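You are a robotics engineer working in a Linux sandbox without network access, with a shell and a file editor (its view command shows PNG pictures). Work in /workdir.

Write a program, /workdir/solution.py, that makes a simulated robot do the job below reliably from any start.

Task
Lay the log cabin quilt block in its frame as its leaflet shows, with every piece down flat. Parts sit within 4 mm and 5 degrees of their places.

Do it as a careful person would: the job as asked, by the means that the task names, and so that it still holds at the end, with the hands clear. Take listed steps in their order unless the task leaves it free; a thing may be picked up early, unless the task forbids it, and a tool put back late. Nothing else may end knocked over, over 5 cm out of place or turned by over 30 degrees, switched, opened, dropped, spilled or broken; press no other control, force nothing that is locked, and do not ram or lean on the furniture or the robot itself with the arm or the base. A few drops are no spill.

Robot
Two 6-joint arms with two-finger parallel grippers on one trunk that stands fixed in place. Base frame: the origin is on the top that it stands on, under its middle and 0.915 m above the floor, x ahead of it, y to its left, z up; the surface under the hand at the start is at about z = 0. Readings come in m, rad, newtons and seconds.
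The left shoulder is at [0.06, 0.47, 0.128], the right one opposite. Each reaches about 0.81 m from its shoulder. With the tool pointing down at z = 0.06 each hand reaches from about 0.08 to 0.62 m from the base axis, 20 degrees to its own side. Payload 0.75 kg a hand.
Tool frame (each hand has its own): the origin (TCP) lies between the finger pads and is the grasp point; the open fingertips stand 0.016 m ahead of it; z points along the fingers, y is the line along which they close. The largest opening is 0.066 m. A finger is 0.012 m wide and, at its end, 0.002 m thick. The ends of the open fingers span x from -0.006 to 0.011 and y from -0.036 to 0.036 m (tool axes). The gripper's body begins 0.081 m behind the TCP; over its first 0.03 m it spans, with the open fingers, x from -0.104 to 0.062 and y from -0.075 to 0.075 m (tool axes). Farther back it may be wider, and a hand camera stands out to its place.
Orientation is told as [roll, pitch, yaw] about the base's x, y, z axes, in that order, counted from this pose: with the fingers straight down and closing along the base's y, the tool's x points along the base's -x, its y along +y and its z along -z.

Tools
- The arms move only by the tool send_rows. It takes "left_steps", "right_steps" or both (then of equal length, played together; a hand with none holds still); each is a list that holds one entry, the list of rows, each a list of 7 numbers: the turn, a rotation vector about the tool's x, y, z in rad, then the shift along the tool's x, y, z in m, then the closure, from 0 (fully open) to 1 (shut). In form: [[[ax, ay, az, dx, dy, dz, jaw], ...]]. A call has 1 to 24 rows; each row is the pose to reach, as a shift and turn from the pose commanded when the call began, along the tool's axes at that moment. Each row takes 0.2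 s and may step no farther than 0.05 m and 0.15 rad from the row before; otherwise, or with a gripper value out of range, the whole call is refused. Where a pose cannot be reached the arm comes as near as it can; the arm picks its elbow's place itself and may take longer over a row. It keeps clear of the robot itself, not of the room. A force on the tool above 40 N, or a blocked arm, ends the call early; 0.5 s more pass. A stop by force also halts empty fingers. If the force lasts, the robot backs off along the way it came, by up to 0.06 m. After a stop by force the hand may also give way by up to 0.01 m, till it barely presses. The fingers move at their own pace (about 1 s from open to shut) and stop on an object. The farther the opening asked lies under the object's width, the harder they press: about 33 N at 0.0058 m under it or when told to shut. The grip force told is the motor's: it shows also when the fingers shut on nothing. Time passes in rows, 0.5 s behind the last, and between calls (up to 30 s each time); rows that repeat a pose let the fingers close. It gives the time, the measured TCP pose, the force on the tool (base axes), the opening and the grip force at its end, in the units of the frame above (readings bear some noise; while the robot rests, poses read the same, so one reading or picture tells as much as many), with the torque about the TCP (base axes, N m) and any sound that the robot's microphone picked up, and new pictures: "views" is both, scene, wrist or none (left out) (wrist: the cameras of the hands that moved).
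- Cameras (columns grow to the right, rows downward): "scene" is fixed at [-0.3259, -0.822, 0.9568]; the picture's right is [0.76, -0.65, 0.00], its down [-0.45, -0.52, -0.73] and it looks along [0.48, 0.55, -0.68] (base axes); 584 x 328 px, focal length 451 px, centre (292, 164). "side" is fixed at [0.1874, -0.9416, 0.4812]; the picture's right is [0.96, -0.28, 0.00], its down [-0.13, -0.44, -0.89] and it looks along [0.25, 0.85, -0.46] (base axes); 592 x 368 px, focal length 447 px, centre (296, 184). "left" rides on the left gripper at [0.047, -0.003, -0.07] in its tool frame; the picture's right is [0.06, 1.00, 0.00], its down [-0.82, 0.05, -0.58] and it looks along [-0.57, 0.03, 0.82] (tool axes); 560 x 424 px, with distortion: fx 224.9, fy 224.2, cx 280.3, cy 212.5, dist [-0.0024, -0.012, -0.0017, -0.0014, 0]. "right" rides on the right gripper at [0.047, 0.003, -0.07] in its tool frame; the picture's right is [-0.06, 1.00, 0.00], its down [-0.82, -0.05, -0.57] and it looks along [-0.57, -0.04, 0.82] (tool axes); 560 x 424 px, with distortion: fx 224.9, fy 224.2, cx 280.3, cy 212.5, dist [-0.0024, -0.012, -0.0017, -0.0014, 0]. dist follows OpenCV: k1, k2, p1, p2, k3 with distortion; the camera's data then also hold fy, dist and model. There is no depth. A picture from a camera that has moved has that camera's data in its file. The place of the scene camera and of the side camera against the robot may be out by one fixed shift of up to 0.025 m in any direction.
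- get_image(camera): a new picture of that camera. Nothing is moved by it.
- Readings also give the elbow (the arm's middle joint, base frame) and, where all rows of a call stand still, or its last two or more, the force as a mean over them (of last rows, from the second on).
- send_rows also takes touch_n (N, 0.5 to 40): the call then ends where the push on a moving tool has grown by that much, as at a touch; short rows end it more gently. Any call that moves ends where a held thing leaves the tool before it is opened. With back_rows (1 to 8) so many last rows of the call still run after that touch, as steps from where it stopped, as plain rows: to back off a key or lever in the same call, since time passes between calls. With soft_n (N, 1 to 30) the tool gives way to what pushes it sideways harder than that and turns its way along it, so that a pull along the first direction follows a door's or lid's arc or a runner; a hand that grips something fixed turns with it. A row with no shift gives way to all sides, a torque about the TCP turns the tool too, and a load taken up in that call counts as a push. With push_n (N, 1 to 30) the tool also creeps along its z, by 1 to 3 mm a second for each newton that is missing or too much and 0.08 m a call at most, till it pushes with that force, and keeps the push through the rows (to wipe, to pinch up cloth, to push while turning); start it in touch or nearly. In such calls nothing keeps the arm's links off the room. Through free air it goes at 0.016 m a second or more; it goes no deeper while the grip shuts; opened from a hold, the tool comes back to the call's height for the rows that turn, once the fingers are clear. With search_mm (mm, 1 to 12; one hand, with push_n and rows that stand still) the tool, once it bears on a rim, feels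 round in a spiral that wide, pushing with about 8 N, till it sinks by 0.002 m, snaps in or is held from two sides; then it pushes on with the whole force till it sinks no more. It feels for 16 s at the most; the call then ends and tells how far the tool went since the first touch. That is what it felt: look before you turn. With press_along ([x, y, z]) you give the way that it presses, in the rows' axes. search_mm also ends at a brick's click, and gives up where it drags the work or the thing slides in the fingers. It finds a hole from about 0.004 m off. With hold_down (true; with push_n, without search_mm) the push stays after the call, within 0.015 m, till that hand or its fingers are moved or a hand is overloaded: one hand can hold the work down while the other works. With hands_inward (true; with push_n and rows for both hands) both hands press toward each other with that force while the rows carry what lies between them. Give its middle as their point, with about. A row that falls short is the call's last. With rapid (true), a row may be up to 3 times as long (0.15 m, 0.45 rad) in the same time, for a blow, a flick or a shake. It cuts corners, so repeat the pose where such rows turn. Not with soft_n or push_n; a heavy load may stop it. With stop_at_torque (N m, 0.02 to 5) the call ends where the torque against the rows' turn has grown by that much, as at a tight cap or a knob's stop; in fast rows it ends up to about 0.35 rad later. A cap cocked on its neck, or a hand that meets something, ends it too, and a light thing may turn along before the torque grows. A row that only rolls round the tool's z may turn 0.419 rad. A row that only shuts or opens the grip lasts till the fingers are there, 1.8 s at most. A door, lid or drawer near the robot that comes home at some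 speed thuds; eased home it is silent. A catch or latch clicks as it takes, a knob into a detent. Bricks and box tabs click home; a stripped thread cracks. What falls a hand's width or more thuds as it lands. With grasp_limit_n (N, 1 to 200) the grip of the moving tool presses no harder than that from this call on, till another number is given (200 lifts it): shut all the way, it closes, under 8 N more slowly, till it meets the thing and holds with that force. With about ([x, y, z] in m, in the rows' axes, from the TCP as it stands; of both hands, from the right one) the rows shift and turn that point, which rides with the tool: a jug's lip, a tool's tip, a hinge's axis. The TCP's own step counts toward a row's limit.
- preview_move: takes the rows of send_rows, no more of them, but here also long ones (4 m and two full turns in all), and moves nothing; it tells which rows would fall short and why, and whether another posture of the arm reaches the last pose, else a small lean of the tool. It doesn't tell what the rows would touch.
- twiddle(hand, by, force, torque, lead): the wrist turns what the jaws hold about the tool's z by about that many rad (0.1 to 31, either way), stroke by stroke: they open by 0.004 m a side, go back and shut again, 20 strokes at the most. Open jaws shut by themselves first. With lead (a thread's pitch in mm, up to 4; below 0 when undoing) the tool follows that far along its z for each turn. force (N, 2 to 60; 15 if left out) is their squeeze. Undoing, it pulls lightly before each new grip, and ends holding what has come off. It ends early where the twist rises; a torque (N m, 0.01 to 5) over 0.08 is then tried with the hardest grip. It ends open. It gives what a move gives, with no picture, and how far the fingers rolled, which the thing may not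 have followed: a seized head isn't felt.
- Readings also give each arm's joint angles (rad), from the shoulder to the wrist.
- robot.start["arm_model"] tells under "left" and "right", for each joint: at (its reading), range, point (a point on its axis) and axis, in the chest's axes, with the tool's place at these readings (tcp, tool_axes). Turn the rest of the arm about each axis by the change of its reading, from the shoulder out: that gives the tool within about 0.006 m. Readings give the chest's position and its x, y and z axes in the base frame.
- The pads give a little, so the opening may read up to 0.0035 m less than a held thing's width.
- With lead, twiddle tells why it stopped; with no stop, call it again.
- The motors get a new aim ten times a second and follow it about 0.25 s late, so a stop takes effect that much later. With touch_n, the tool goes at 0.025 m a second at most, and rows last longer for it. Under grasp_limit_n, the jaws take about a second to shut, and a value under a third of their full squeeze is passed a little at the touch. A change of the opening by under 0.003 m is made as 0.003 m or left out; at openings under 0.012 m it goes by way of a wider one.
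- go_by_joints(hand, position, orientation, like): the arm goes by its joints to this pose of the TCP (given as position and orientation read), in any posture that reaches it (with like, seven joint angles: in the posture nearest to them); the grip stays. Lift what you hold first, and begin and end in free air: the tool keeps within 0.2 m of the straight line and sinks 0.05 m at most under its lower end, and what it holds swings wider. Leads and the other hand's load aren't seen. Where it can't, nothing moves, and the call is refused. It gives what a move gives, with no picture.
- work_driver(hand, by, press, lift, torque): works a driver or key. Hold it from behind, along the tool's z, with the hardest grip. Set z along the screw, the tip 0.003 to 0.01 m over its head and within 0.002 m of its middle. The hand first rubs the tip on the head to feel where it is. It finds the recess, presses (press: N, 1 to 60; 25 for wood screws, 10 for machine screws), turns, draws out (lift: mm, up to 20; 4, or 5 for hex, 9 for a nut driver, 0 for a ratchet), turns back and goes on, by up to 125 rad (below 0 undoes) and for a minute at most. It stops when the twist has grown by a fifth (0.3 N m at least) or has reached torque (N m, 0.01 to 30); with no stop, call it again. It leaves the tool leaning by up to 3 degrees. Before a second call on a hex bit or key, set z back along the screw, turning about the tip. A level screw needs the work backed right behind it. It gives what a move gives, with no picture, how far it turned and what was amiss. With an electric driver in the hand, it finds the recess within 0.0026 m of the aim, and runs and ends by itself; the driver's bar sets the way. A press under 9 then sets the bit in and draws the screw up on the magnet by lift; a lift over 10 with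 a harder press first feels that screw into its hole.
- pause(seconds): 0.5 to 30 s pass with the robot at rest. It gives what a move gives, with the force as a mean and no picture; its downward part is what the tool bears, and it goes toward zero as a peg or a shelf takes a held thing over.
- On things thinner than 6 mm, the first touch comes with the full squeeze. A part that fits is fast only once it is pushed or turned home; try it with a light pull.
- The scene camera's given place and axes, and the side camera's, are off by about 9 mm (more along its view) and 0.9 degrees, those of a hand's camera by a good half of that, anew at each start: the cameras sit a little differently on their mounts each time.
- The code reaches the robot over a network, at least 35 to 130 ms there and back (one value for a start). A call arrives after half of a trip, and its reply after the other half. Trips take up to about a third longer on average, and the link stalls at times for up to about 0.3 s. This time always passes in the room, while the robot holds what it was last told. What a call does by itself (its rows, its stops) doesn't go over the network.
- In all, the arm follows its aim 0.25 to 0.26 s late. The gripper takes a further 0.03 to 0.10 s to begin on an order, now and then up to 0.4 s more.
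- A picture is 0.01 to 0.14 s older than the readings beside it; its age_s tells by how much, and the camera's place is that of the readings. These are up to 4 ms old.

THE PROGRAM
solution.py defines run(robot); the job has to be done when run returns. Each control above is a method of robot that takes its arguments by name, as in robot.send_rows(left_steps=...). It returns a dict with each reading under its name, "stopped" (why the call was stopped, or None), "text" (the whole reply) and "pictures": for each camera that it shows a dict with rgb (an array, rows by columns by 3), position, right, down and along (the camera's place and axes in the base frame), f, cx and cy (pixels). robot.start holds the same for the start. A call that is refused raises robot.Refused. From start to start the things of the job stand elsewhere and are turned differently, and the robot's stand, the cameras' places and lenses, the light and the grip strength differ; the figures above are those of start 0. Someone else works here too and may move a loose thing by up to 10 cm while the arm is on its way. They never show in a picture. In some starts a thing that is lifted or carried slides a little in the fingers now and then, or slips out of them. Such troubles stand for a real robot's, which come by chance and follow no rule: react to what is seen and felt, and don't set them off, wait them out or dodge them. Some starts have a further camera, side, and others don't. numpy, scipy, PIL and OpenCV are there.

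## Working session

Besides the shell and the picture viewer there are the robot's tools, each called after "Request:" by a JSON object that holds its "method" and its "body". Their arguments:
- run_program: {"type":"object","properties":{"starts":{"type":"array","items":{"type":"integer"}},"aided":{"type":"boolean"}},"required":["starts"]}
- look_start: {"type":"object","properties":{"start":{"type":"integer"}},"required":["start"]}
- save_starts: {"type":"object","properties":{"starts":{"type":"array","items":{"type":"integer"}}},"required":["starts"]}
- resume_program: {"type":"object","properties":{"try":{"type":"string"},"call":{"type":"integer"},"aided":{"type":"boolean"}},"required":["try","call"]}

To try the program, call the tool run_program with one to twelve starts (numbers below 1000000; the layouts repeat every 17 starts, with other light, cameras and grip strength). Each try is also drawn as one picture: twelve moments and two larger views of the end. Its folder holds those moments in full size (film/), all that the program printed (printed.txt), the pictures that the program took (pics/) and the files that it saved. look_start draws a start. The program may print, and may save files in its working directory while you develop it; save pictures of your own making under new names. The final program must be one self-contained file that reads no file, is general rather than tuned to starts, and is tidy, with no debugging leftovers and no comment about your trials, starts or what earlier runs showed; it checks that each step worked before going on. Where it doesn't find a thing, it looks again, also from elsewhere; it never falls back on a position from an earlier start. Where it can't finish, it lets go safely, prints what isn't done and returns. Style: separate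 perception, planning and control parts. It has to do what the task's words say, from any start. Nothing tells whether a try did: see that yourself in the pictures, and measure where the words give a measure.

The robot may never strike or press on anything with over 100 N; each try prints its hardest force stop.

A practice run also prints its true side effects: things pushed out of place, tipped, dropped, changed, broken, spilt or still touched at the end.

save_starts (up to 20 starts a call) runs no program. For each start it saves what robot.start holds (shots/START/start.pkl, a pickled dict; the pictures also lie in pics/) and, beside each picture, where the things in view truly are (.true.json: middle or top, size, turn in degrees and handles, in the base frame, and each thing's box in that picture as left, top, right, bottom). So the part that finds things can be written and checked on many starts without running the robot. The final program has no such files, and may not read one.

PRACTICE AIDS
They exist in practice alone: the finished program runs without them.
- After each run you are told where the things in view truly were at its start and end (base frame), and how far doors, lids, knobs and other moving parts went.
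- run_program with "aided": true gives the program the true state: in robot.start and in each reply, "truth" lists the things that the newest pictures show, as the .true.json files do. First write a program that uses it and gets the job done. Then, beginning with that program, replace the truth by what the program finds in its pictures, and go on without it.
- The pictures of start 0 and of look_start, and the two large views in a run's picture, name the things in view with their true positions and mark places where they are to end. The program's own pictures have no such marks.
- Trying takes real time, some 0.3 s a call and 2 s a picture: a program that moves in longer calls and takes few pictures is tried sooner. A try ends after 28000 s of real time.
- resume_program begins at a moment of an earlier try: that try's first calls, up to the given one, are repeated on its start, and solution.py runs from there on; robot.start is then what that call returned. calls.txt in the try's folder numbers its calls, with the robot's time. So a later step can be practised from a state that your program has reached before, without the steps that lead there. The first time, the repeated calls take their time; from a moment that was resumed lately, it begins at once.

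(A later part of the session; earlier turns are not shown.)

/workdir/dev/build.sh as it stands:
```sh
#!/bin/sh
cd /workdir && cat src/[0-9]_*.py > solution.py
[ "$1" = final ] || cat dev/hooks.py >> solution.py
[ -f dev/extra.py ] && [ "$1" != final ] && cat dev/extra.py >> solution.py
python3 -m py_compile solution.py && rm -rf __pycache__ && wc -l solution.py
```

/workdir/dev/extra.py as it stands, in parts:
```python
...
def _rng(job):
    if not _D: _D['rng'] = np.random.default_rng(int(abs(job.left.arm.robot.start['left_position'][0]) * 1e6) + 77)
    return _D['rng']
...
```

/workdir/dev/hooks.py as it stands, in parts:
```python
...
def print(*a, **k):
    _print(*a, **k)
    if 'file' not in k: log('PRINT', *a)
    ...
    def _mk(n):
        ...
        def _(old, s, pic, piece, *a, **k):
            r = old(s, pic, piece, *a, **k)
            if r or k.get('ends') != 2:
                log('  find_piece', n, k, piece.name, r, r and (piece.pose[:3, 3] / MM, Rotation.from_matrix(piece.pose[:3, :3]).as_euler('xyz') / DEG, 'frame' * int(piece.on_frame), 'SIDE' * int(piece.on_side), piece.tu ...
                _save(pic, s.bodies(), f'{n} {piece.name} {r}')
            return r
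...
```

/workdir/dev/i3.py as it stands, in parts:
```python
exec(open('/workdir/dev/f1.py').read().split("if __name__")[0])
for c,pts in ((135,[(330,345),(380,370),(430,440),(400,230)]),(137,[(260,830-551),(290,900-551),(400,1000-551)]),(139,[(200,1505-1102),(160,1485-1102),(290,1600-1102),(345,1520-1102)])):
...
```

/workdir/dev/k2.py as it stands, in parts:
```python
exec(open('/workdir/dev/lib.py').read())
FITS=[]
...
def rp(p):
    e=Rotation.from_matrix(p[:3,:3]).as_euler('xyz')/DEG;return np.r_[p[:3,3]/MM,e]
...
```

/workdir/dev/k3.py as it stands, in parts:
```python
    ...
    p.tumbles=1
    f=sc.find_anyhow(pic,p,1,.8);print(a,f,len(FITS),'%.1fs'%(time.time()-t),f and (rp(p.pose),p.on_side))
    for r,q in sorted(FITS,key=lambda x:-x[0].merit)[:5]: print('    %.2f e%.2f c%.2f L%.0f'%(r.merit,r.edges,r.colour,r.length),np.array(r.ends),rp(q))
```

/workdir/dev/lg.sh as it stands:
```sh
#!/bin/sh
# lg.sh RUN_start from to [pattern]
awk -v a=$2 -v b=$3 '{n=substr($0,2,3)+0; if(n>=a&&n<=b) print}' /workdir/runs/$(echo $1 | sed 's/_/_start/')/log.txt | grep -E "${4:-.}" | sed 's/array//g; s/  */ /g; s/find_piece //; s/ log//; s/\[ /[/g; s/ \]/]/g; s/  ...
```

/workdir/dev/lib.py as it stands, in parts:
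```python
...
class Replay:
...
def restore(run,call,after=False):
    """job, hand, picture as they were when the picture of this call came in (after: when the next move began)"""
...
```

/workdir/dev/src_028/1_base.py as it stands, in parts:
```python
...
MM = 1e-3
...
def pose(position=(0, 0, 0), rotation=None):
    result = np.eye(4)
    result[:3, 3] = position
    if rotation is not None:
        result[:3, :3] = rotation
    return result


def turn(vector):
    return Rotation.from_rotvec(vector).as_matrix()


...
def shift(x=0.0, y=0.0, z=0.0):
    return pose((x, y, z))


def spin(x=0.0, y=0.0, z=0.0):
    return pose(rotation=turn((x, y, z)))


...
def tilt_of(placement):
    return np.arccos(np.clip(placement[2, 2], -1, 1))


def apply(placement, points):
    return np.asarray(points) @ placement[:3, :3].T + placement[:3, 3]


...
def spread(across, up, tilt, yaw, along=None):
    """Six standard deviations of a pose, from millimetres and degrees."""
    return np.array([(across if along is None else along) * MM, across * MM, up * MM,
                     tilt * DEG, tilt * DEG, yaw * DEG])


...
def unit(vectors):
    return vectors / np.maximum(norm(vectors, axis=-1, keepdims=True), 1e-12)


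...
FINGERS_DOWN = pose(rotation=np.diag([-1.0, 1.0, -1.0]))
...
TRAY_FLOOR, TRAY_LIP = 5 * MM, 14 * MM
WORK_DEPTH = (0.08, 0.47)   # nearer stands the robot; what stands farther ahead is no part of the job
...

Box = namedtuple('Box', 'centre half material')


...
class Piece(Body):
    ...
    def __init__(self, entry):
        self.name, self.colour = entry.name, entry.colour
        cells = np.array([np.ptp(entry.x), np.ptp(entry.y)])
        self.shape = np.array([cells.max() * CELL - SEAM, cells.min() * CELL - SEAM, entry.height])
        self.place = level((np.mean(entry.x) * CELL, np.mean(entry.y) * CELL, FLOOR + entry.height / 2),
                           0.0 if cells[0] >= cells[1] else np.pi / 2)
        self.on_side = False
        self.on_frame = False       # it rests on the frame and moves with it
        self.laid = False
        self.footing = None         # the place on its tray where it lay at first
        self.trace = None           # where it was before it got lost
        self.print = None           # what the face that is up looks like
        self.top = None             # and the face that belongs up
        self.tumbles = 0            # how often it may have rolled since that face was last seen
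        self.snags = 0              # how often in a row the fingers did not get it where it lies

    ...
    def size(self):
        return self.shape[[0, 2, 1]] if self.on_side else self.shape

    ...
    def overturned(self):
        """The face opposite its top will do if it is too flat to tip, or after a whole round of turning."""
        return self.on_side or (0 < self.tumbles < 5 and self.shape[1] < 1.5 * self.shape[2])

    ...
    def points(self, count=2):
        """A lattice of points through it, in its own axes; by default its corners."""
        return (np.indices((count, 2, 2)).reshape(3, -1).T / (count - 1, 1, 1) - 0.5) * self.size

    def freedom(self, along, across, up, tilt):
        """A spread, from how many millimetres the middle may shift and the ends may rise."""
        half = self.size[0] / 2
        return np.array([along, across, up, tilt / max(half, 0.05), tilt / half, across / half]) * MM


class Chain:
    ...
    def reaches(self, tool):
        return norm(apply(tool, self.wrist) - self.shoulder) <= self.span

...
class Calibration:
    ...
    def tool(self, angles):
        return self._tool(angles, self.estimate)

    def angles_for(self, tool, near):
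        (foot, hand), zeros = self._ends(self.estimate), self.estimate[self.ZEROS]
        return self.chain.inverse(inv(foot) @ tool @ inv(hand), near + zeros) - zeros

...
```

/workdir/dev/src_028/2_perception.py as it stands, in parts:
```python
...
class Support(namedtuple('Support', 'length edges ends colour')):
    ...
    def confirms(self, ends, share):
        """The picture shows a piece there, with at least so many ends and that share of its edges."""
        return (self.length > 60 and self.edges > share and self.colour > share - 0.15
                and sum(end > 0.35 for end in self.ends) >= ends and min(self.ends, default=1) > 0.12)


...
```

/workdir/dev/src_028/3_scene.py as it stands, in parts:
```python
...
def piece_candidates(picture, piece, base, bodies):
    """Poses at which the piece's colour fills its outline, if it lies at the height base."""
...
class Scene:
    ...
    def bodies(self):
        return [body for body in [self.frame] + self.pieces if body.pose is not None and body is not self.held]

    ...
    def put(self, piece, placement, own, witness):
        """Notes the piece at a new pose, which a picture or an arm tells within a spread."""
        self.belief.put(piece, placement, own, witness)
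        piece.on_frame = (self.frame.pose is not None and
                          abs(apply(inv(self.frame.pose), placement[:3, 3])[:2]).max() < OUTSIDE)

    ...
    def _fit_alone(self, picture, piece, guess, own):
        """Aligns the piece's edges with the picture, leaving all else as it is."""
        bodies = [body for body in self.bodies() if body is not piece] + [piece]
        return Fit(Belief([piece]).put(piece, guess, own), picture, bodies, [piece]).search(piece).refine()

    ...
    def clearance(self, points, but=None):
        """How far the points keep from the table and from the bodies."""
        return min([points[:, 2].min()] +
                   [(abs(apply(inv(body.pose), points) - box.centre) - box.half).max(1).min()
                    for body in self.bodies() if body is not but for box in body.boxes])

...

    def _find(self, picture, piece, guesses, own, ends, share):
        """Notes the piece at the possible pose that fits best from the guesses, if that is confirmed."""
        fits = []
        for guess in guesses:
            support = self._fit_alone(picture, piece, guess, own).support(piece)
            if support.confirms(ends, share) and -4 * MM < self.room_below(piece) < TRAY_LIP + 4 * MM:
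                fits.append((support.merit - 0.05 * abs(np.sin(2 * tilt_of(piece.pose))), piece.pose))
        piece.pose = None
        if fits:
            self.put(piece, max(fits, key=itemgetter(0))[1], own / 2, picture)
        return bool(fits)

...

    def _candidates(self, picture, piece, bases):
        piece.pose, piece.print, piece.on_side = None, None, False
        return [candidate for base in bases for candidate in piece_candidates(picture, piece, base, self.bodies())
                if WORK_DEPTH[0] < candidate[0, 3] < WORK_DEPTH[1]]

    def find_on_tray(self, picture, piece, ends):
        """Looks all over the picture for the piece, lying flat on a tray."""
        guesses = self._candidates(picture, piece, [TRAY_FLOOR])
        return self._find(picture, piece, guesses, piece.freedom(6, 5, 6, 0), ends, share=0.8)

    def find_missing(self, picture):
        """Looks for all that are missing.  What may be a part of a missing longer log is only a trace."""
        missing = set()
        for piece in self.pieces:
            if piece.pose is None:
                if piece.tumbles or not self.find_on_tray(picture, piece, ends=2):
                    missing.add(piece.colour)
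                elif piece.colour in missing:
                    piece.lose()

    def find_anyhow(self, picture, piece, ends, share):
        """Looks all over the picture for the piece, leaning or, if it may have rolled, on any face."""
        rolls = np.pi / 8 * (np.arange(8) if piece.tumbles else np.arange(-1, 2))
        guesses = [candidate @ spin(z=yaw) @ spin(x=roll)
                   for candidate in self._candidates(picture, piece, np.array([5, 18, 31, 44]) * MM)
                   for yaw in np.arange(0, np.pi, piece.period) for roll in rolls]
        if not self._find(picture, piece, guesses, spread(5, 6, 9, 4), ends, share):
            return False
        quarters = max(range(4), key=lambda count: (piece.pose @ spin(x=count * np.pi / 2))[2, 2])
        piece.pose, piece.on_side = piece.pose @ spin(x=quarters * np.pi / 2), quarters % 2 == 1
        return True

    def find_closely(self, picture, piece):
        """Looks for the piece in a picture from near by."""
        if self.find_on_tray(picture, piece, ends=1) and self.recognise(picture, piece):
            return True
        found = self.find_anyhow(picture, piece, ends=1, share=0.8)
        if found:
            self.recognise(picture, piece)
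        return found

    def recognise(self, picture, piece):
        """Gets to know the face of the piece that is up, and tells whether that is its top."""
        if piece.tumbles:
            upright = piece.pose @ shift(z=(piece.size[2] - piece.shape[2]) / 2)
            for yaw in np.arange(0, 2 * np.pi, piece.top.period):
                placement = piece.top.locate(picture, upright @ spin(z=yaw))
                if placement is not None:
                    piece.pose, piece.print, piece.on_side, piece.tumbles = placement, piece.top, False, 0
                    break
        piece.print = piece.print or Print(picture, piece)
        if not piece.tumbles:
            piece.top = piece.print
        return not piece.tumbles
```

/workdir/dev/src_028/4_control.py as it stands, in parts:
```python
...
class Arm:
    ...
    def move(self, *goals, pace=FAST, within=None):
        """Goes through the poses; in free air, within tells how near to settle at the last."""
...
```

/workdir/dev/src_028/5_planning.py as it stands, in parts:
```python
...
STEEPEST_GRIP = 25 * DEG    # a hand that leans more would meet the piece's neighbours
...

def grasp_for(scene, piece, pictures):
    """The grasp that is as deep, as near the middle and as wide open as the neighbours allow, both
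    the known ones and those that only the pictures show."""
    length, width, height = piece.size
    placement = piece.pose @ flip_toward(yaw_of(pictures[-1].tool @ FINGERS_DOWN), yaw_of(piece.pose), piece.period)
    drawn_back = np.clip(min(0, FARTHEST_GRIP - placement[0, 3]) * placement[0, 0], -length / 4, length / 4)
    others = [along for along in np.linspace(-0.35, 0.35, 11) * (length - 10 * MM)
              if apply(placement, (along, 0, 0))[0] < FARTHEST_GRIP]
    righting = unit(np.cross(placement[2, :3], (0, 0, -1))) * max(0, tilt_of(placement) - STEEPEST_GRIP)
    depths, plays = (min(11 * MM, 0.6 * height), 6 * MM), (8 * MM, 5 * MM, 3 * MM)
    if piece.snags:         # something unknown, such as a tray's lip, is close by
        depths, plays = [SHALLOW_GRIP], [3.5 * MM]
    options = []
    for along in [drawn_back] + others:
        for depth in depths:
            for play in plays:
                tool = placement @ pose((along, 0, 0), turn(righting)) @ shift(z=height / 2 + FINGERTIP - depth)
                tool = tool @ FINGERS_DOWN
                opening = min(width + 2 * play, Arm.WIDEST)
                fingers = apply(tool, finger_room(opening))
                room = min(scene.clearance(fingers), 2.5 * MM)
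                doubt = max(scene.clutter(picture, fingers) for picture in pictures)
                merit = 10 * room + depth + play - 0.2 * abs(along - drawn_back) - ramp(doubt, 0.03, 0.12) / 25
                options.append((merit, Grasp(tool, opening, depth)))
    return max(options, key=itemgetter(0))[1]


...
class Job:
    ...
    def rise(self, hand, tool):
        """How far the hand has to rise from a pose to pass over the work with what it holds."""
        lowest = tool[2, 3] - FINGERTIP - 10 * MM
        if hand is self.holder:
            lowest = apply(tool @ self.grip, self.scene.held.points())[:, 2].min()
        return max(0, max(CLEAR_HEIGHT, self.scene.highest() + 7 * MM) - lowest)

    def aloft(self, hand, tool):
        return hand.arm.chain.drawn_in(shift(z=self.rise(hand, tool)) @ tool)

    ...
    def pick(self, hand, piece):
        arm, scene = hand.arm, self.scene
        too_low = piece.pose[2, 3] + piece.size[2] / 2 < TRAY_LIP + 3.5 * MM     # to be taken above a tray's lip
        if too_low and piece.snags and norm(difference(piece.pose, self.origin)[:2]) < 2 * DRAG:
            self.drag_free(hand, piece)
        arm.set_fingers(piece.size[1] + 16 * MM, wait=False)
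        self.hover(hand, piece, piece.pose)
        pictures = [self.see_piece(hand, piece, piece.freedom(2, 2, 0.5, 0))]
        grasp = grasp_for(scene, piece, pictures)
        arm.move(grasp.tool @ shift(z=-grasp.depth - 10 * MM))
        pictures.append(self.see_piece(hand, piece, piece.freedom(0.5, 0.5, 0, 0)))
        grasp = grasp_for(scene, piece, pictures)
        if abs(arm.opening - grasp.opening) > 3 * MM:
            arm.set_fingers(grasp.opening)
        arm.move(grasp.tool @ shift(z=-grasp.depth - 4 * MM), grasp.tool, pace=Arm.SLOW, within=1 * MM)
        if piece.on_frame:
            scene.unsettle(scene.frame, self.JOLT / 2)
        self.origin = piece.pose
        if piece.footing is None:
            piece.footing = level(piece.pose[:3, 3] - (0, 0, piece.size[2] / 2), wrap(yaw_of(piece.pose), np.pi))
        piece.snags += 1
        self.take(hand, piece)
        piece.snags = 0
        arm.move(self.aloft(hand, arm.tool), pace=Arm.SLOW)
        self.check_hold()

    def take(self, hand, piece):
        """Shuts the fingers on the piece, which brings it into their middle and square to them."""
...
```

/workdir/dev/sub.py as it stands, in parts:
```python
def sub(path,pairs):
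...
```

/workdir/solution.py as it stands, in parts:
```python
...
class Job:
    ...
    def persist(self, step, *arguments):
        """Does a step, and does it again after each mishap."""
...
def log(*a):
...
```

```bash
cd /workdir && W=170 dev/lg.sh 028_59 470 516; W=170 dev/lg.sh 028_55 366 380
```

```text
[470 879] move r [198.3 -153.6 108.1] -1 miss [-0.5 -1.2 -0. 0.1 -0.1 -0.1] calls 1 op 48.3
[472 881] PRINT Mishap: forced drop.
[473 882] GIVE_UP_HOLD
[474 882] SEARCH red hearth square
[475 884] move r [169.8 -158. 180.] 0 miss [-0.1 -0.2 -0.4 0.3 0. -0.1] calls 1 op 66.0
[476 884] find_anyhow e0 red hearth square True (([205.3, -277.8, 26.]), ([-6.3, -18.5, -54.5]), 1)
[477 892] move r [205.3 -277.8 111.5] 34 miss [-0.4 0.4 -0.6 0. 0. -0.] calls 1 op 66.0
[478 892] find_on_tray e1 red hearth square False False
[478 892] find_anyhow e1 red hearth square True (([205., -276.2, 26.7]), ([-19.6, 6., 33.8]), 1)
[478 892] print red hearth square top [0.04, 0.16] None
[478 892] print red hearth square top [0.03, 0.26] None
[478 892] print red hearth square top [0.08, 0.26] None
[478 892] print red hearth square top [0.03, 0.21] None
[478 892] PICK right red hearth square
[479 904] move r [205. -276.2 112.2] 34 miss [-0. -0. -0.6 -0. 0.1 0.1] calls 1 op 66.0
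[480 904] print red hearth square other [1.0] [0.1 -0.1 -0.3 -0. -0. 0.]
[480 904] print red hearth square top [0.04, 0.16] None
[480 904] print red hearth square top [0.04, 0.26] None
[480 904] print red hearth square top [0.08, 0.27] None
[480 904] print red hearth square top [0.03, 0.2] None
[481 911] move r [200.5 -261.2 69.2] 34 miss [-1.2 0.3 0.8 -0. 0.1 -0.1] calls 1 op 66.0
[482 911] print red hearth square other [0.99] [0. -0.7 0.4 -0.2 -0.3 -0.1]
[482 911] print red hearth square top [0.04, 0.23] None
[482 911] print red hearth square top [0.01, 0.23] None
[482 911] print red hearth square top [0.1, 0.17] None
[482 911] print red hearth square top [0.0, 0.24] None
[484 920] move r [202.7 -268.4 50.5] 34 miss [-0.2 0.4 -0.5 -0. 0.1 -0.1] calls 2 op 66.0
[486 925] move r [202.5 -268. 113.7] 33 miss [-0.8 0.3 -1.6 0.1 0.2 0.] calls 1 op 48.3
[486 925] TURN_OVER right red hearth square
[488 932] move r [269.8 -520.2 109.] -72 miss [-0.5 0.5 -0.4 -0.3 -0.1 0.] calls 2 op 48.3
[489 932] held [0.99] [0.4 0.1 11.5 0.4 -0.2 -0.4] 
[490 934] move r [269.8 -519.8 59.8] -71 miss [1.2 -0.1 -0.2 -0. -0.4 0.] calls 1 op 48.3
[491 936] move r [269.8 -519.8 49.8] -71 miss [5.2 -2.8 7.9 -0.8 -2. -0.] calls 1 op 48.3
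[491 936] GIVE_UP_HOLD
[493 939] PRINT Mishap: the right arm stopped: out of reach.
[495 944] SEARCH red hearth square
[496 947] move r [263. -517.3 180.] 0 miss [-0.2 0.5 -0. -0.2 -0.1 -0.3] calls 1 op 66.0
[497 947] find_anyhow e0 red hearth square True (([303.5, -516.7, 28.4]), ([-16., 0.4, 17.8]), 2)
[498 956] move r [303.5 -516.7 113.9] 18 miss [-0. -0.6 0.6 -0.2 0.1 -0.1] calls 1 op 66.0
[499 956] find_on_tray e1 red hearth square False False
[499 956] find_anyhow e1 red hearth square True (([303.3, -516.5, 29.2]), ([-15.8, 0.7, 17.9]), 2)
[499 956] print red hearth square top [0.02, 0.2] None
[499 956] print red hearth square top [0.09, 0.23] None
[499 956] print red hearth square top [-0.01, 0.27] None
[499 956] print red hearth square top [0.05, 0.21] None
[499 956] PICK right red hearth square
[500 968] move r [303.3 -516.5 114.7] 18 miss [-0.1 -0.6 0.1 -0.2 -0.1 -0.1] calls 1 op 66.0
[501 968] print red hearth square other [1.0] [0.1 -0.1 0. -0.1 -0. -0.]
[501 968] print red hearth square top [0.02, 0.2] None
[501 968] print red hearth square top [0.09, 0.22] None
[501 968] print red hearth square top [-0.01, 0.26] None
[501 968] print red hearth square top [0.05, 0.21] None
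[502 976] move r [300.2 -504.6 73.] 18 miss [-0.3 -0.4 1.2 -0.1 -0.3 -0.2] calls 1 op 66.0
[503 976] print red hearth square other [0.99] [0.5 -0.7 0.4 -0.1 -0.5 -0.2]
[503 976] print red hearth square top [0.03, 0.21] None
[503 976] print red hearth square top [0.1, 0.23] None
[503 976] print red hearth square top [0.0, 0.21] None
[503 976] print red hearth square top [0.03, 0.16] None
[505 984] move r [302. -510.4 53.3] 18 miss [0.1 0.5 0.5 0.1 -0. -0.1] calls 2 op 66.0
[507 989] move r [302.2 -510.4 111.8] 18 miss [-0. 0.7 0.1 0.2 -0.2 -0.2] calls 1 op 48.3
[507 989] TURN_OVER right red hearth square
[509 995] move r [269.1 -520.5 109.6] -72 miss [-0.2 -1.6 1.7 -0.9 -0.2 -0.] calls 2 op 48.3
[510 995] held [0.99] [0.1 0. 10.1 0.1 0.2 -0.3] 
[511 997] move r [268.8 -520.2 60.6] -72 miss [-0.6 0.4 1.1 -0.1 0.1 0.1] calls 1 op 48.3
[512 1000] move r [268.8 -520.2 50.6] -72 miss [5.1 -0.7 7.4 -0.7 -1.7 0.2] calls 1 op 48.3
[512 1000] GIVE_UP_HOLD
[514 1002] PRINT Mishap: the right arm stopped: out of reach.
[516 1006] SEARCH red hearth square
[366 743] print short yellow other [0.94] [-0.2 0. -0.1 0. -0. 0.]
[366 743] print short yellow top [0.07, 0.12] None
[366 743] print short yellow top [0.01, 0.21] None
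[367 748] move r [314.9 -318.3 58.5] 66 miss [0.1 -0.4 -1. -0. -0.1 0.1] calls 1 op 41.0
[368 748] print short yellow other [0.89] [0.5 0.1 0.2 -0. -0.1 0.1]
[368 748] print short yellow top [0.04, 0.17] None
[368 748] print short yellow top [0.0, 0.21] None
[373 764] move r [317.7 -310.5 38.2] 66 miss [7.1 1.4 14.5 1.1 -2.8 0.1] calls 5 op 41.0
[374 765] PRINT Mishap: the short yellow is not in the fingers.
[374 765] GIVE_UP_HOLD
[375 767] PRINT Mishap: the right arm stopped: out of reach.
[377 770] SEARCH short yellow
[378 775] move r [290.8 -311.3 180.] 0 miss [0. -0.6 -0.6 -0.2 -0. 0.2] calls 1 op 65.9
[379 775] find_on_tray e2 long green True (([392.5, -422.3, 16.4]), ([0., 0., 9.7]), 0)
[379 775] find_on_tray e2 long cream True (([368.4, -313., 20.4]), ([0., 0., 28.7]), 0)
[379 775] find_anyhow e0 short yellow True (([308.5, -313.3, 20.5]), ([2.5, -5., 73.1]), 2)
[380 784] move r [301.3 -337. 98.] 73 miss [-1.2 -2.5 -2.9 -0.4 0.3 -0.1] calls 1 op 65.9
```

```bash
cd /workdir && grep -n "on_side" src/*.py dev/hooks.py dev/k*.py dev/h4.py && cat > /tmp/ed.py <<'EOF'
exec(open('/workdir/dev/sub.py').read())
sub('1_base.py',[
("""Box = namedtuple('Box', 'centre half material')
""","""# The ways in which a piece can rest: which of its length, width and height run along its x, y and z.
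FLAT, ON_SIDE, ON_END = [0, 1, 2], [0, 2, 1], [2, 1, 0]

Box = namedtuple('Box', 'centre half material')
"""),
("        self.on_side = False\n","        self.posture = FLAT\n"),
("self.shape[[0, 2, 1]] if self.on_side else self.shape","self.shape[self.posture]"),
("return self.on_side or (0 <","return self.posture != FLAT or (0 <"),
])
sub('3_scene.py',[
("""    def _candidates(self, picture, piece, bases):
        piece.pose, piece.print, piece.on_side = None, None, False
""","""    def _candidates(self, picture, piece, posture, bases):
        piece.pose, piece.print, piece.posture = None, None, posture
"""),
("self._candidates(picture, piece, [TRAY_FLOOR])","self._candidates(picture, piece, FLAT, [TRAY_FLOOR])"),
("""        rolls = np.pi / 8 * (np.arange(8) if piece.tumbles else np.arange(-1, 2))
        guesses = [candidate @ spin(z=yaw) @ spin(x=roll)
                   for candidate in self._candidates(picture, piece, np.array([5, 18, 31, 44]) * MM)
                   for yaw in np.arange(0, np.pi, piece.period) for roll in rolls]
        if not self._find(picture, piece, guesses, spread(5, 6, 9, 4), ends, share):
            return False
        quarters = max(range(4), key=lambda count: (piece.pose @ spin(x=count * np.pi / 2))[2, 2])
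        piece.pose, piece.on_side = piece.pose @ spin(x=quarters * np.pi / 2), quarters % 2 == 1
        return True
""","""        length, width, _ = piece.shape
        bases, own = np.array([5, 18, 31, 44]) * MM, spread(5, 6, 9, 4)
        leans = [spin(x=eighths * np.pi / 8) for eighths in (range(8) if piece.tumbles else (-1, 0, 1))]
        if piece.tumbles:       # one end may rest on other pieces
            leans += [spin(y=sign * np.arcsin(28 * MM / length)) @ spin(x=roll)
                      for sign in (1, -1) for roll in (0, np.pi / 2)]
        guesses = [candidate @ spin(z=yaw) @ lean for candidate in self._candidates(picture, piece, FLAT, bases)
                   for yaw in np.arange(0, np.pi, piece.period) for lean in leans]
        if self._find(picture, piece, guesses, own, ends, share):
            quarters = max(range(4), key=lambda count: (piece.pose @ spin(x=count * np.pi / 2))[2, 2])
            piece.pose, piece.posture = piece.pose @ spin(x=quarters * np.pi / 2), (FLAT, ON_SIDE)[quarters % 2]
        elif piece.tumbles and width < length < 4 * width:
            guesses = [candidate @ spin(z=quarter * np.pi / 4) for quarter in range(4)
                       for candidate in self._candidates(picture, piece, ON_END, bases)]
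            self._find(picture, piece, guesses, own, ends, share)
        return piece.pose is not None
"""),
("piece.pose, piece.print, piece.on_side, piece.tumbles = placement, piece.top, False, 0","piece.pose, piece.print, piece.posture, piece.tumbles = placement, piece.top, FLAT, 0"),
])
EOF
python3 /tmp/ed.py && sed -i "s/'SIDE' \* int(piece.on_side)/'' if piece.posture == FLAT else 'SIDE' if piece.posture == ON_SIDE else 'END'/" dev/hooks.py && sed -i 's/p.on_side/p.posture/' dev/k*.py && cat dev/k3.py && python3 dev/k2.py 028_43:600:10 028_43:618:10 028_54:535:11 028_54:531:11 028_54:533:11 028_54:545:11
```

```text
src/1_base.py:191:        self.on_side = False
src/1_base.py:203:        return self.shape[[0, 2, 1]] if self.on_side else self.shape
src/1_base.py:217:        return self.on_side or (0 < self.tumbles < 5 and self.shape[1] < 1.5 * self.shape[2])
src/3_scene.py:244:        piece.pose, piece.print, piece.on_side = None, None, False
src/3_scene.py:272:        piece.pose, piece.on_side = piece.pose @ spin(x=quarters * np.pi / 2), quarters % 2 == 1
src/3_scene.py:291:                    piece.pose, piece.print, piece.on_side, piece.tumbles = placement, piece.top, False, 0
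dev/hooks.py:78:                log('  find_piece', n, k, piece.name, r, r and (piece.pose[:3, 3] / MM, Rotation.from_matrix(piece.pose[:3, :3]).as_euler('xyz') / DEG, 'frame' * int(piece.on_frame), 'SIDE' * int(piece.on_side), piece.tumbles))
dev/k2.py:14:    f=job.scene.find_anyhow(pic,p,0,.6);print(a,f,len(FITS),'%.1fs'%(time.time()-t),f and (rp(p.pose),p.on_side))
dev/k3.py:9:    f=sc.find_anyhow(pic,p,1,.8);print(a,f,len(FITS),'%.1fs'%(time.time()-t),f and (rp(p.pose),p.on_side))
exec(open('/workdir/dev/k2.py').read().split('ims=[]')[0])
for a in sys.argv[1:]:
    run,c,name=a.split(':');run=run.replace('_','_start')
    job,h,pic=restore(run,int(c));sc=job.scene;p=sc.pieces[int(name)];FITS.clear();t=time.time();p.elusive=True;p.tumbles=0
    if sc.held is p: sc.held=None
    p.pose=None; sc.enter(pic); print(sc.follow_frame(pic)); FITS.clear()
    f=sc.find_on_tray(pic,p,1); print('tray',f)
    p.tumbles=1
    f=sc.find_anyhow(pic,p,1,.8);print(a,f,len(FITS),'%.1fs'%(time.time()-t),f and (rp(p.pose),p.posture))
    for r,q in sorted(FITS,key=lambda x:-x[0].merit)[:5]: print('    %.2f e%.2f c%.2f L%.0f'%(r.merit,r.edges,r.colour,r.length),np.array(r.ends),rp(q))
028_43:600:10 True 132 7.6s (array([ 236.27 , -153.382,   46.789,    0.063,   32.886,   12.148]), [0, 1, 2])
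    1.49 e1.00 c0.98 L263 [1. 1.] [ 236.27  -153.382   46.789    0.063   32.886   12.148]
    1.49 e1.00 c0.97 L265 [1. 1.] [ 235.856 -153.415   47.575    0.214   33.057   12.103]
    1.41 e0.92 c0.98 L266 [1. 1.] [ 235.36  -153.491   48.441    0.223   33.24    12.125]
    1.28 e0.80 c0.95 L306 [0.875 0.983] [ 231.053 -155.906   38.701  170.537    7.155   10.372]
    1.24 e0.84 c1.00 L209 [1.] [ 240.652 -152.012   20.053   -6.48   -19.573    8.734]
028_43:618:10 True 144 8.4s (array([ 236.192, -153.373,   47.372,    0.266,   33.026,   12.271]), [0, 1, 2])
    1.49 e1.00 c0.98 L282 [1. 1.] [ 236.192 -153.373   47.372    0.266   33.026   12.271]
    1.49 e1.00 c0.98 L284 [1. 1.] [ 235.829 -153.403   48.079    0.31    33.192   12.243]
    1.38 e0.89 c0.98 L285 [1. 1.] [ 235.337 -153.465   48.966    0.34    33.4     12.224]
    1.21 e0.81 c1.00 L243 [1.] [ 240.514 -151.817   20.791   -5.306  -19.275    8.649]
    1.18 e0.73 c0.87 L370 [0.875 1.   ] [ 227.855 -153.663   44.902    5.306   10.875   11.915]
028_54:535:11 True 136 10.9s (array([ 329.317, -110.515,   41.631,    0.243,    0.377,  -87.553]), [2, 1, 0])
    1.50 e1.00 c0.99 L275 [1. 1.] [ 329.317 -110.515   41.631    0.243    0.377  -87.553]
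    1.49 e1.00 c0.99 L276 [1. 1.] [ 329.462 -110.244   40.61     0.113    0.247  -87.499]
    1.49 e1.00 c0.99 L275 [1. 1.] [ 329.397 -110.357   41.031    0.15     0.3    -87.512]
    1.40 e1.00 c1.00 L74 [1.] [332.441 -94.466  22.369  88.757   1.758  91.576]
    1.25 e0.75 c0.99 L233 [0.976 0.996] [ 328.753 -112.612   47.74     1.35     3.08   -86.035]
028_54:531:11 True 72 3.8s (array([ 437.86 , -119.661,   30.139,   -2.53 ,  -38.017,   -9.256]), [0, 1, 2])
    1.05 e0.70 c0.84 L138 [0.988] [ 284.518 -125.858   20.139  134.999    4.296  -87.08 ]
    1.01 e0.75 c0.70 L138 [0.471] [ 286.175 -126.613   20.491   90.004    0.554  -87.81 ]
    0.99 e0.60 c0.92 L187 [0.552 0.629] [ 432.369 -118.524   45.862   19.233   -1.775   -8.888]
    0.98 e0.60 c0.90 L155 [0.198 0.865] [ 437.86  -119.661   30.139   -2.53   -38.017   -9.256]
    0.94 e0.58 c0.75 L158 [0.491 0.832] [ 280.823 -118.249   20.396    4.548   27.492  -86.281]
028_54:533:11 True 144 7.6s (array([ 326.635, -119.068,   47.206,    5.057,    3.223,   82.431]), [0, 1, 2])
    1.17 e0.75 c0.82 L143 [1.    0.792] [ 332.085 -107.052   36.455   69.25    -3.283   77.989]
    1.13 e0.82 c0.87 L72 [0.49] [335.211 -98.151  19.634  88.467  34.324  82.294]
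    1.09 e0.71 c0.94 L44 [0.967] [335.807 -95.558  22.12   68.145   1.112  79.913]
    1.08 e0.67 c0.93 L161 [0.75  0.593] [ 326.635 -119.068   47.206    5.057    3.223   82.431]
    1.07 e0.70 c0.95 L42 [0.815] [338.546 -98.05   21.681   5.646  -1.165  79.373]
028_54:545:11 True 108 5.4s (array([ 330.925, -100.814,   33.504,    9.755,    9.681,   86.878]), [0, 1, 2])
    1.19 e0.80 c0.96 L64 [0.998] [329.802 -98.919  17.489  28.138   2.282  87.457]
    1.16 e0.81 c0.90 L66 [0.833] [ 335.727 -100.013   21.23   110.701   -2.833   91.704]
    1.15 e0.82 c0.84 L117 [0.746] [ 334.021 -102.471   29.438  107.768   -5.87    92.23 ]
    1.00 e0.69 c0.79 L166 [0.763] [ 332.634 -103.528   33.818  107.369   -3.926   93.5  ]
    1.00 e0.66 c0.90 L167 [0.722] [ 330.925 -100.814   33.504    9.755    9.681   86.878]
```

View /workdir/v/o.jpg

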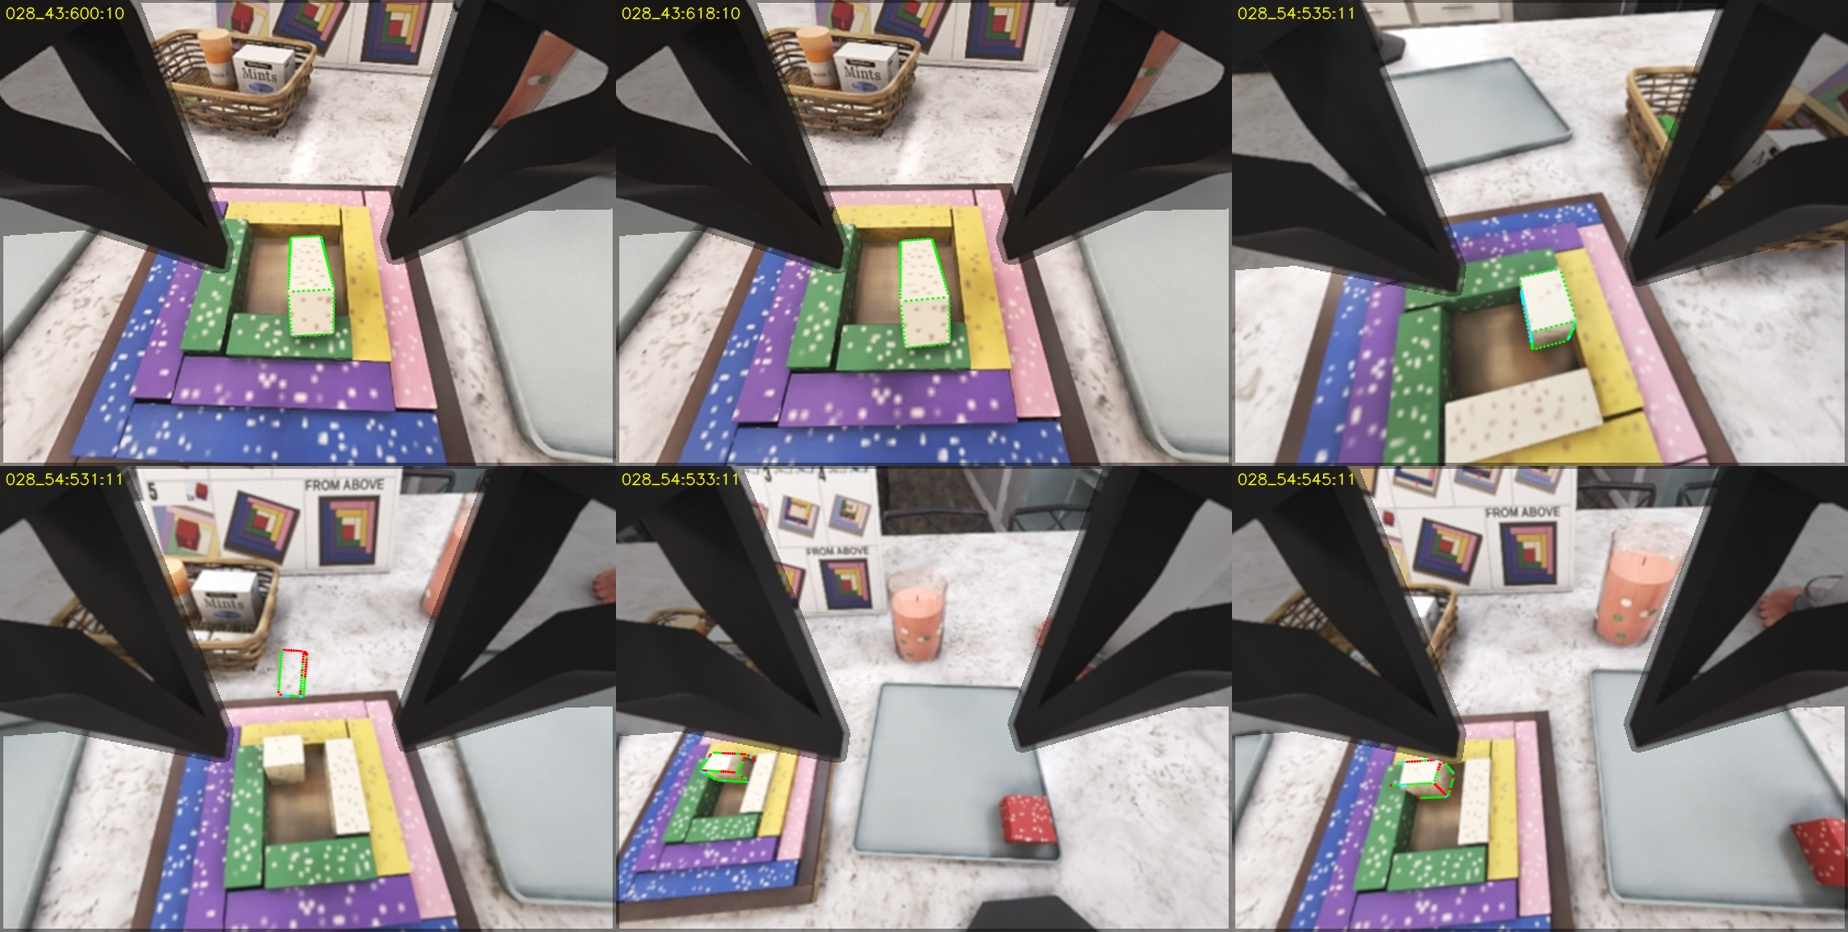

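```bash
cd /workdir && cat > /tmp/ed.py <<'EOF'
exec(open('/workdir/dev/sub.py').read())
s=open('/workdir/src/3_scene.py').read()
a=s.index("    def _find(self, picture, piece, guesses"); b=s.index("    def find_missing")
s=s[:a]+'''    def _find(self, picture, piece, turns, bases, own, ends, share):
        """Notes the piece at the possible pose that fits best, if that is confirmed.  The fits begin
        where its colour shows at the heights in bases; turns tells per posture how it may be turned there."""
        fits = []
        piece.print = None
        for posture in turns:
            piece.pose, piece.posture = None, posture
            guesses = [candidate @ each for base in bases
                       for candidate in piece_candidates(picture, piece, base, self.bodies())
                       if WORK_DEPTH[0] < candidate[0, 3] < WORK_DEPTH[1] for each in turns[posture]]
            for guess in guesses:
                support = self._fit_alone(picture, piece, guess, own).support(piece)
                if support.confirms(ends, share) and -4 * MM < self.room_below(piece) < TRAY_LIP + 4 * MM:
                    fits.append((support.merit - 0.05 * abs(np.sin(2 * tilt_of(piece.pose))), piece.pose, posture))
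        piece.pose, piece.posture = None, FLAT
        if fits:
            _, placement, piece.posture = max(fits, key=itemgetter(0))
            self.put(piece, placement, own / 2, picture)
        return bool(fits)

    def room_below(self, piece):
        return self.clearance(apply(piece.pose, piece.points(25)), but=piece)

    def find_on_tray(self, picture, piece, ends):
        """Looks all over the picture for the piece, lying flat on a tray."""
        return self._find(picture, piece, {FLAT: [pose()]}, [TRAY_FLOOR], piece.freedom(6, 5, 6, 0), ends, share=0.8)

'''+s[b:]
a=s.index("        length, width, _ = piece.shape\n        bases"); b=s.index("    def find_closely")
s=s[:a]+'''        length, width, _ = piece.shape
        rolls = [spin(x=eighths * np.pi / 8) for eighths in (range(8) if piece.tumbles else (-1, 0, 1))]
        turns = {FLAT: rolls}
        if length == width:
            turns[FLAT] = rolls + [spin(z=np.pi / 2) @ roll for roll in rolls]
        elif piece.tumbles:     # one end may rest on other pieces, and a short log may stand on its end
            pitch = np.arcsin(35 * MM / length)
            turns[FLAT] = rolls + [spin(y=sign * pitch) @ roll for sign in (1, -1) for roll in rolls[::4]]
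            if length < 4 * width:
                turns[ON_END] = [spin(z=eighths * np.pi / 4) for eighths in range(4)]
        found = self._find(picture, piece, turns, np.array([5, 18, 31, 44]) * MM, spread(5, 6, 9, 4), ends, share)
        if found and piece.posture == FLAT:
            quarters = max(range(4), key=lambda count: (piece.pose @ spin(x=count * np.pi / 2))[2, 2])
            piece.pose, piece.posture = piece.pose @ spin(x=quarters * np.pi / 2), (FLAT, ON_SIDE)[quarters % 2]
        return found

'''+s[b:]
s=s.replace("rolls = [spin(x=eighths * np.pi / 8) for eighths in (range(8) if piece.tumbles else (-1, 0, 1))]","rolls = [spin(x=step * np.pi / 8) for step in (range(8) if piece.tumbles else (-1, 0, 1))]")
s=s.replace("[spin(z=eighths * np.pi / 4) for eighths in range(4)]","[spin(z=step * np.pi / 4) for step in range(4)]")
open('/workdir/src/3_scene.py','w').write(s)
sub('1_base.py',[("FLAT, ON_SIDE, ON_END = [0, 1, 2], [0, 2, 1], [2, 1, 0]","FLAT, ON_SIDE, ON_END = (0, 1, 2), (0, 2, 1), (2, 1, 0)"),
("self.shape[self.posture]","self.shape.take(self.posture)")])
sub('5_planning.py',[
('''def grasp_for(scene, piece, pictures):
    """The grasp that is as deep, as near the middle and as wide open as the neighbours allow, both
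    the known ones and those that only the pictures show."""
''','''def grasp_for(scene, chain, piece, pictures):
    """The grasp that is as deep, as near the middle and as wide open as the neighbours allow, both
    the known ones and those that only the pictures show.  It leans with the piece as far as the arm can."""
'''),
('''    righting = unit(np.cross(placement[2, :3], (0, 0, -1))) * max(0, tilt_of(placement) - STEEPEST_GRIP)
''','''    for steepest in np.linspace(STEEPEST_GRIP, 0, 6):
        righting = turn(unit(np.cross(placement[2, :3], (0, 0, -1))) * max(0, tilt_of(placement) - steepest))
        if chain.reaches(placement @ pose(rotation=righting) @ shift(z=height / 2 + 30 * MM) @ FINGERS_DOWN):
            break
'''),
("pose((along, 0, 0), turn(righting))","pose((along, 0, 0), righting)"),
("""        grasp = grasp_for(scene, piece, pictures)
        arm.move(""","""        grasp = grasp_for(scene, arm.chain, piece, pictures)
        arm.move("""),
("""        grasp = grasp_for(scene, piece, pictures)
        if abs""","""        grasp = grasp_for(scene, arm.chain, piece, pictures)
        if abs"""),
])
EOF
python3 /tmp/ed.py && python3 dev/k2.py 028_43:598:10 028_43:600:10 028_54:535:11 028_54:531:11 028_54:533:11 028_54:545:11 | grep -v "^    "
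cat > dev/k4.py <<'EOF'
exec(open('/workdir/dev/k2.py').read().split('ims=[]')[0])
job,h,pic=restore('028_start56',98,True);sc=job.scene;p=sc.pieces[1];ch=h.arm.chain
print(rp(p.pose),ch.span)
g=grasp_for(sc,ch,p,[pic]);print(rp(g.tool@FINGERS_DOWN),g.opening,g.depth)
for t in (g.tool,g.tool@shift(z=-g.depth-.01),job.aloft(h,g.tool),shift(z=job.rise(h,g.tool))@g.tool):
    print(norm(apply(t,ch.wrist)-ch.shoulder), end=' ')
    try: print(h.arm.calibration.angles_for(t,h.arm.angles))
    except Mishap as e: print(e)
EOF
python3 dev/k4.py
```

```text
028_43:598:10 True 176 11.9s (array([ 236.121, -153.196,   45.961,    0.155,   32.815,   12.098]), (0, 1, 2))
028_43:600:10 True 164 9.5s (array([ 236.511, -153.366,   46.273,    0.014,   32.777,   12.048]), (0, 1, 2))
028_54:535:11 True 136 8.1s (array([ 329.317, -110.515,   41.631,    0.243,    0.377,  -87.553]), (2, 1, 0))
028_54:531:11 True 100 5.3s (array([ 330.093, -110.637,   39.478,    0.933,    0.61 ,  -86.543]), (2, 1, 0))
028_54:533:11 True 184 11.1s (array([ 328.112, -113.756,   42.946,    1.609,    0.5  ,  -85.999]), (2, 1, 0))
028_54:545:11 True 144 9.7s (array([ 328.941, -111.487,   42.344,    0.961,    0.994,  -86.103]), (2, 1, 0))
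[213.706  77.288  18.505 -12.2    -3.9   -12.398] 0.5989892928938915
[213.706  77.288  33.005   0.      0.    -12.815] 0.0405 0.009
0.5778740596390285 [ 1.296  0.902  0.774 -0.024  1.442  1.526]
0.5816270085395684 [ 1.295  0.891  0.731 -0.024  1.496  1.526]
0.5903503383974479 [ 1.295  0.89   0.613 -0.024  1.615  1.527]
0.5903503383974479 [ 1.295  0.89   0.613 -0.024  1.615  1.527]
```

```bash
cd /workdir && cut -c1-200 dev/extra_drag.py; sed -n 590,600p runs/028_start43/calls.txt | cut -c1-160;  sed -n 524,533p runs/028_start54/calls.txt | cut -c1-160; sed -n 86,95p runs/028_start56/calls.txt | cut -c1-160
```

```text
_MODEL = {'left': {'at': [1.11177, 0.69324, 0.0, 0.55868, 0.00244, 1.90555, 1.11003], 'range': [[-3.05433, 3.05433], [-1.81514, 1.22173], [0.0, 0.0], [0.03491, 3.10669], [-3.05433, 3.05433], [-1.8326,
ATTEMPTS = 5
class _Proxy:
    def __init__(s, r):
        s._r = r
        s.start = {**r.start, 'arm_model': {k: {a: np.array(b) for a, b in v.items()} for k, v in _MODEL.items()}, 'pictures': {c: r.get_image(camera=c)['pictures'][c] for c in ('left', 'right')}}
    def __getattr__(s, n): return getattr(s._r, n)
_run2 = run
def run(robot): _run2(_Proxy(robot))
@_wrap(Arm, 'move')
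def _(old, s, *a, **k):
    old(s, *a, **k)
    if _sys._getframe(2).f_code.co_name == 'drag_free': log('    force', s.reply[s.side + '_force'])
def _work(s):
    for hand in (s.right, s.left): s.persist(s.survey, hand)
    def get(piece):
        if piece.pose is None: s.search(piece)
        s.pick(s.left, piece)
    s.persist(get, s.scene.pieces[3]); s.put_back()
    def drag(piece, n):
        if piece.pose is None: s.search(piece)
        hand = s.hand_for(piece)
        s.hover(hand, piece, piece.pose); s.see_piece(hand, piece, piece.freedom(2, 2, .5, 0)); before = piece.pose
        piece.snags = n; s.drag_free(hand, piece)
        hand.arm.set_fingers(40 * MM, wait=False)
        s.hover(hand, piece, piece.pose); s.see_piece(hand, piece, piece.freedom(2, 2, .5, 0))
        log('DRAGGED', piece.name, n, difference(piece.pose, before) / _U)
Job.work = _work
590 1216.9 s send_rows
591 1217.0 s get_image
592 1219.2 s send_rows
593 1220.2 s send_rows
594 1221.1 s send_rows
595 1222.0 s go_by_joints
596 1222.9 s send_rows
597 1225.1 s send_rows
598 1225.1 s get_image
599 1232.8 s send_rows
600 1232.8 s get_image
524 1035.8 s send_rows
525 1040.0 s send_rows
526 1041.0 s send_rows
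527 1041.9 s send_rows
528 1042.8 s go_by_joints
529 1044.1 s send_rows
530 1048.3 s send_rows
531 1048.4 s get_image
532 1054.4 s send_rows
533 1054.5 s get_image
86 168.4 s send_rows
87 170.3 s send_rows
88 171.4 s send_rows
89 172.3 s send_rows
90 173.2 s go_by_joints
91 173.9 s send_rows
92 176.1 s send_rows
93 176.1 s get_image
94 183.4 s send_rows
95 183.4 s get_image
```

```bash
cd /workdir && cat > dev/resume.py <<'EOF'
# resume.py RUN:call ...  -> dev/extra.py that goes on from the job's state after that call (at the entry of the next search/pick)
exec(open('/workdir/dev/lib.py').read())
import tempfile,io,contextlib,base64,zlib
blobs={}
for a in sys.argv[1:]:
    run_,call=a.split(':'); run_=run_.replace('_','_start'); call=int(call)
    rb=Replay(run_); os.chdir(tempfile.mkdtemp()); G={'__name__':'sol'}
    exec(compile(open(f'/workdir/runs/{run_}/solution.py').read(),'solution.py','exec'),G); G['_save']=lambda *a,**k:None
    class P(pickle.Pickler):
        def persistent_id(s,o):
            if o is rb: return 'robot'
            if isinstance(o,type) and G.get(o.__name__) is o and o.__module__=='sol': return 'C'+o.__name__
            if isinstance(o,dict) and 'left_position' in o: return 'reply'
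    def mk(name):
        old=getattr(G['Job'],name)
        def f(job,*a,**k):
            if rb.n>=call:
                assert rb.n==call,rb.n
                b=io.BytesIO(); P(b,4).dump(job); blobs[round(rb.replies[call-1][1]['t'])]=base64.b64encode(zlib.compress(b.getvalue())).decode(); raise KeyboardInterrupt
            return old(job,*a,**k)
        setattr(G['Job'],name,f)
    mk('search'); mk('pick')
    try:
        with contextlib.redirect_stdout(io.StringIO()): G['_run'](rb)
    except KeyboardInterrupt as e: print(a,e,{k:len(v) for k,v in blobs.items()})
open('/workdir/dev/extra.py','w').write(f'_BLOBS = {blobs!r}\n'+'''
import base64 as _b64, zlib as _zlib, io as _io
def _job(robot):
    class U(_pickle.Unpickler):
        def persistent_load(s, p): return robot if p == 'robot' else robot.start if p == 'reply' else globals()[p[1:]]
    key = min(_BLOBS, key=lambda t: abs(t - robot.start['t'])); log('RESUME', key, robot.start['t'])
    job = _S['job'] = U(_io.BytesIO(_zlib.decompress(_b64.b64decode(_BLOBS[key])))).load()
    for p in job.scene.pieces:
        if not hasattr(p, 'posture'): p.posture = ON_SIDE if p.on_side else FLAT
    return job
def _run(robot):
    job = _job(robot)
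    try:
        for piece in [p for p in job.scene.pieces if not p.laid][:2]: job.persist(job.lay, piece)
    except Unfinished as reason: print('Not done', reason)
    job.persist(job.leave)
''')
EOF
export OMP_NUM_THREADS=1; timeout 570 python3 dev/resume.py 028_56:91 028_54:529 028_43:596 && dev/build.sh
```

```text
028_56:91  {174: 430524}
028_54:529  {174: 430524, 1044: 1548524}
028_43:596  {174: 430524, 1044: 1548524, 1223: 1488944}
2060 solution.py
```

Request:
{"method": "resume_program", "body": {"try": "028_start56", "call": 91}}

```text
start 56: the program ran to its end; ended at 342 s after 69 calls; force stops 0; side effects: none; picture: runs/029_start56/film.png
truly, at the start (base frame, m): quilt block frame middle [0.27, -0.075, 0.012], turned -89.0 degrees; long blue log middle [0.237, 0.292, 0.013], turned 3.0 degrees; short blue log middle [0.234, 0.111, 0.013], turned 3.0 degrees; long pink log middle [0.253, 0.173, 0.013], turned 3.0 degrees; short pink log middle [0.28, 0.234, 0.013], turned 3.0 degrees; long purple log middle [0.387, -0.445, 0.017], turned 1.0 degrees; short purple log middle [0.286, -0.267, 0.017], turned 1.0 degrees; long yellow log middle [0.394, -0.324, 0.017], turned 1.0 degrees; short yellow log middle [0.276, -0.387, 0.017], turned 1.0 degrees; long green log middle [0.408, -0.384, 0.021], turned 1.0 degrees; short green log middle [0.263, -0.328, 0.021], turned 1.0 degrees; long cream log middle [0.417, -0.264, 0.021], turned 1.0 degrees; short cream log middle [0.148, 0.227, 0.021], turned 3.0 degrees; red hearth square middle [0.254, -0.448, 0.025], turned 1.0 degrees; short log tray middle [0.341, -0.359, 0.007], turned -89.0 degrees; long log tray middle [0.242, 0.199, 0.007], turned -87.0 degrees
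truly, at the end (base frame, m): quilt block frame middle [0.27, -0.074, 0.012], turned -89.0 degrees; long blue log middle [0.268, 0.014, 0.024], turned 1.0 degrees; short blue log middle [0.182, -0.087, 0.024], turned 91.0 degrees; long pink log middle [0.285, -0.162, 0.024], turned 1.0 degrees; short pink log middle [0.28, 0.234, 0.013], turned 3.0 degrees; long purple log middle [0.387, -0.445, 0.017], turned 1.0 degrees; short purple log middle [0.286, -0.267, 0.017], turned 1.0 degrees; long yellow log middle [0.394, -0.324, 0.017], turned 1.0 degrees; short yellow log middle [0.276, -0.387, 0.017], turned 1.0 degrees; long green log middle [0.408, -0.384, 0.021], turned 1.0 degrees; short green log middle [0.263, -0.328, 0.021], turned 1.0 degrees; long cream log middle [0.417, -0.264, 0.021], turned 1.0 degrees; short cream log middle [0.148, 0.227, 0.021], turned 3.0 degrees; red hearth square middle [0.254, -0.448, 0.025], turned 1.0 degrees; long log tray middle [0.242, 0.199, 0.007], turned -87.0 degrees; short log tray middle [0.341, -0.359, 0.007], turned -89.0 degrees
```

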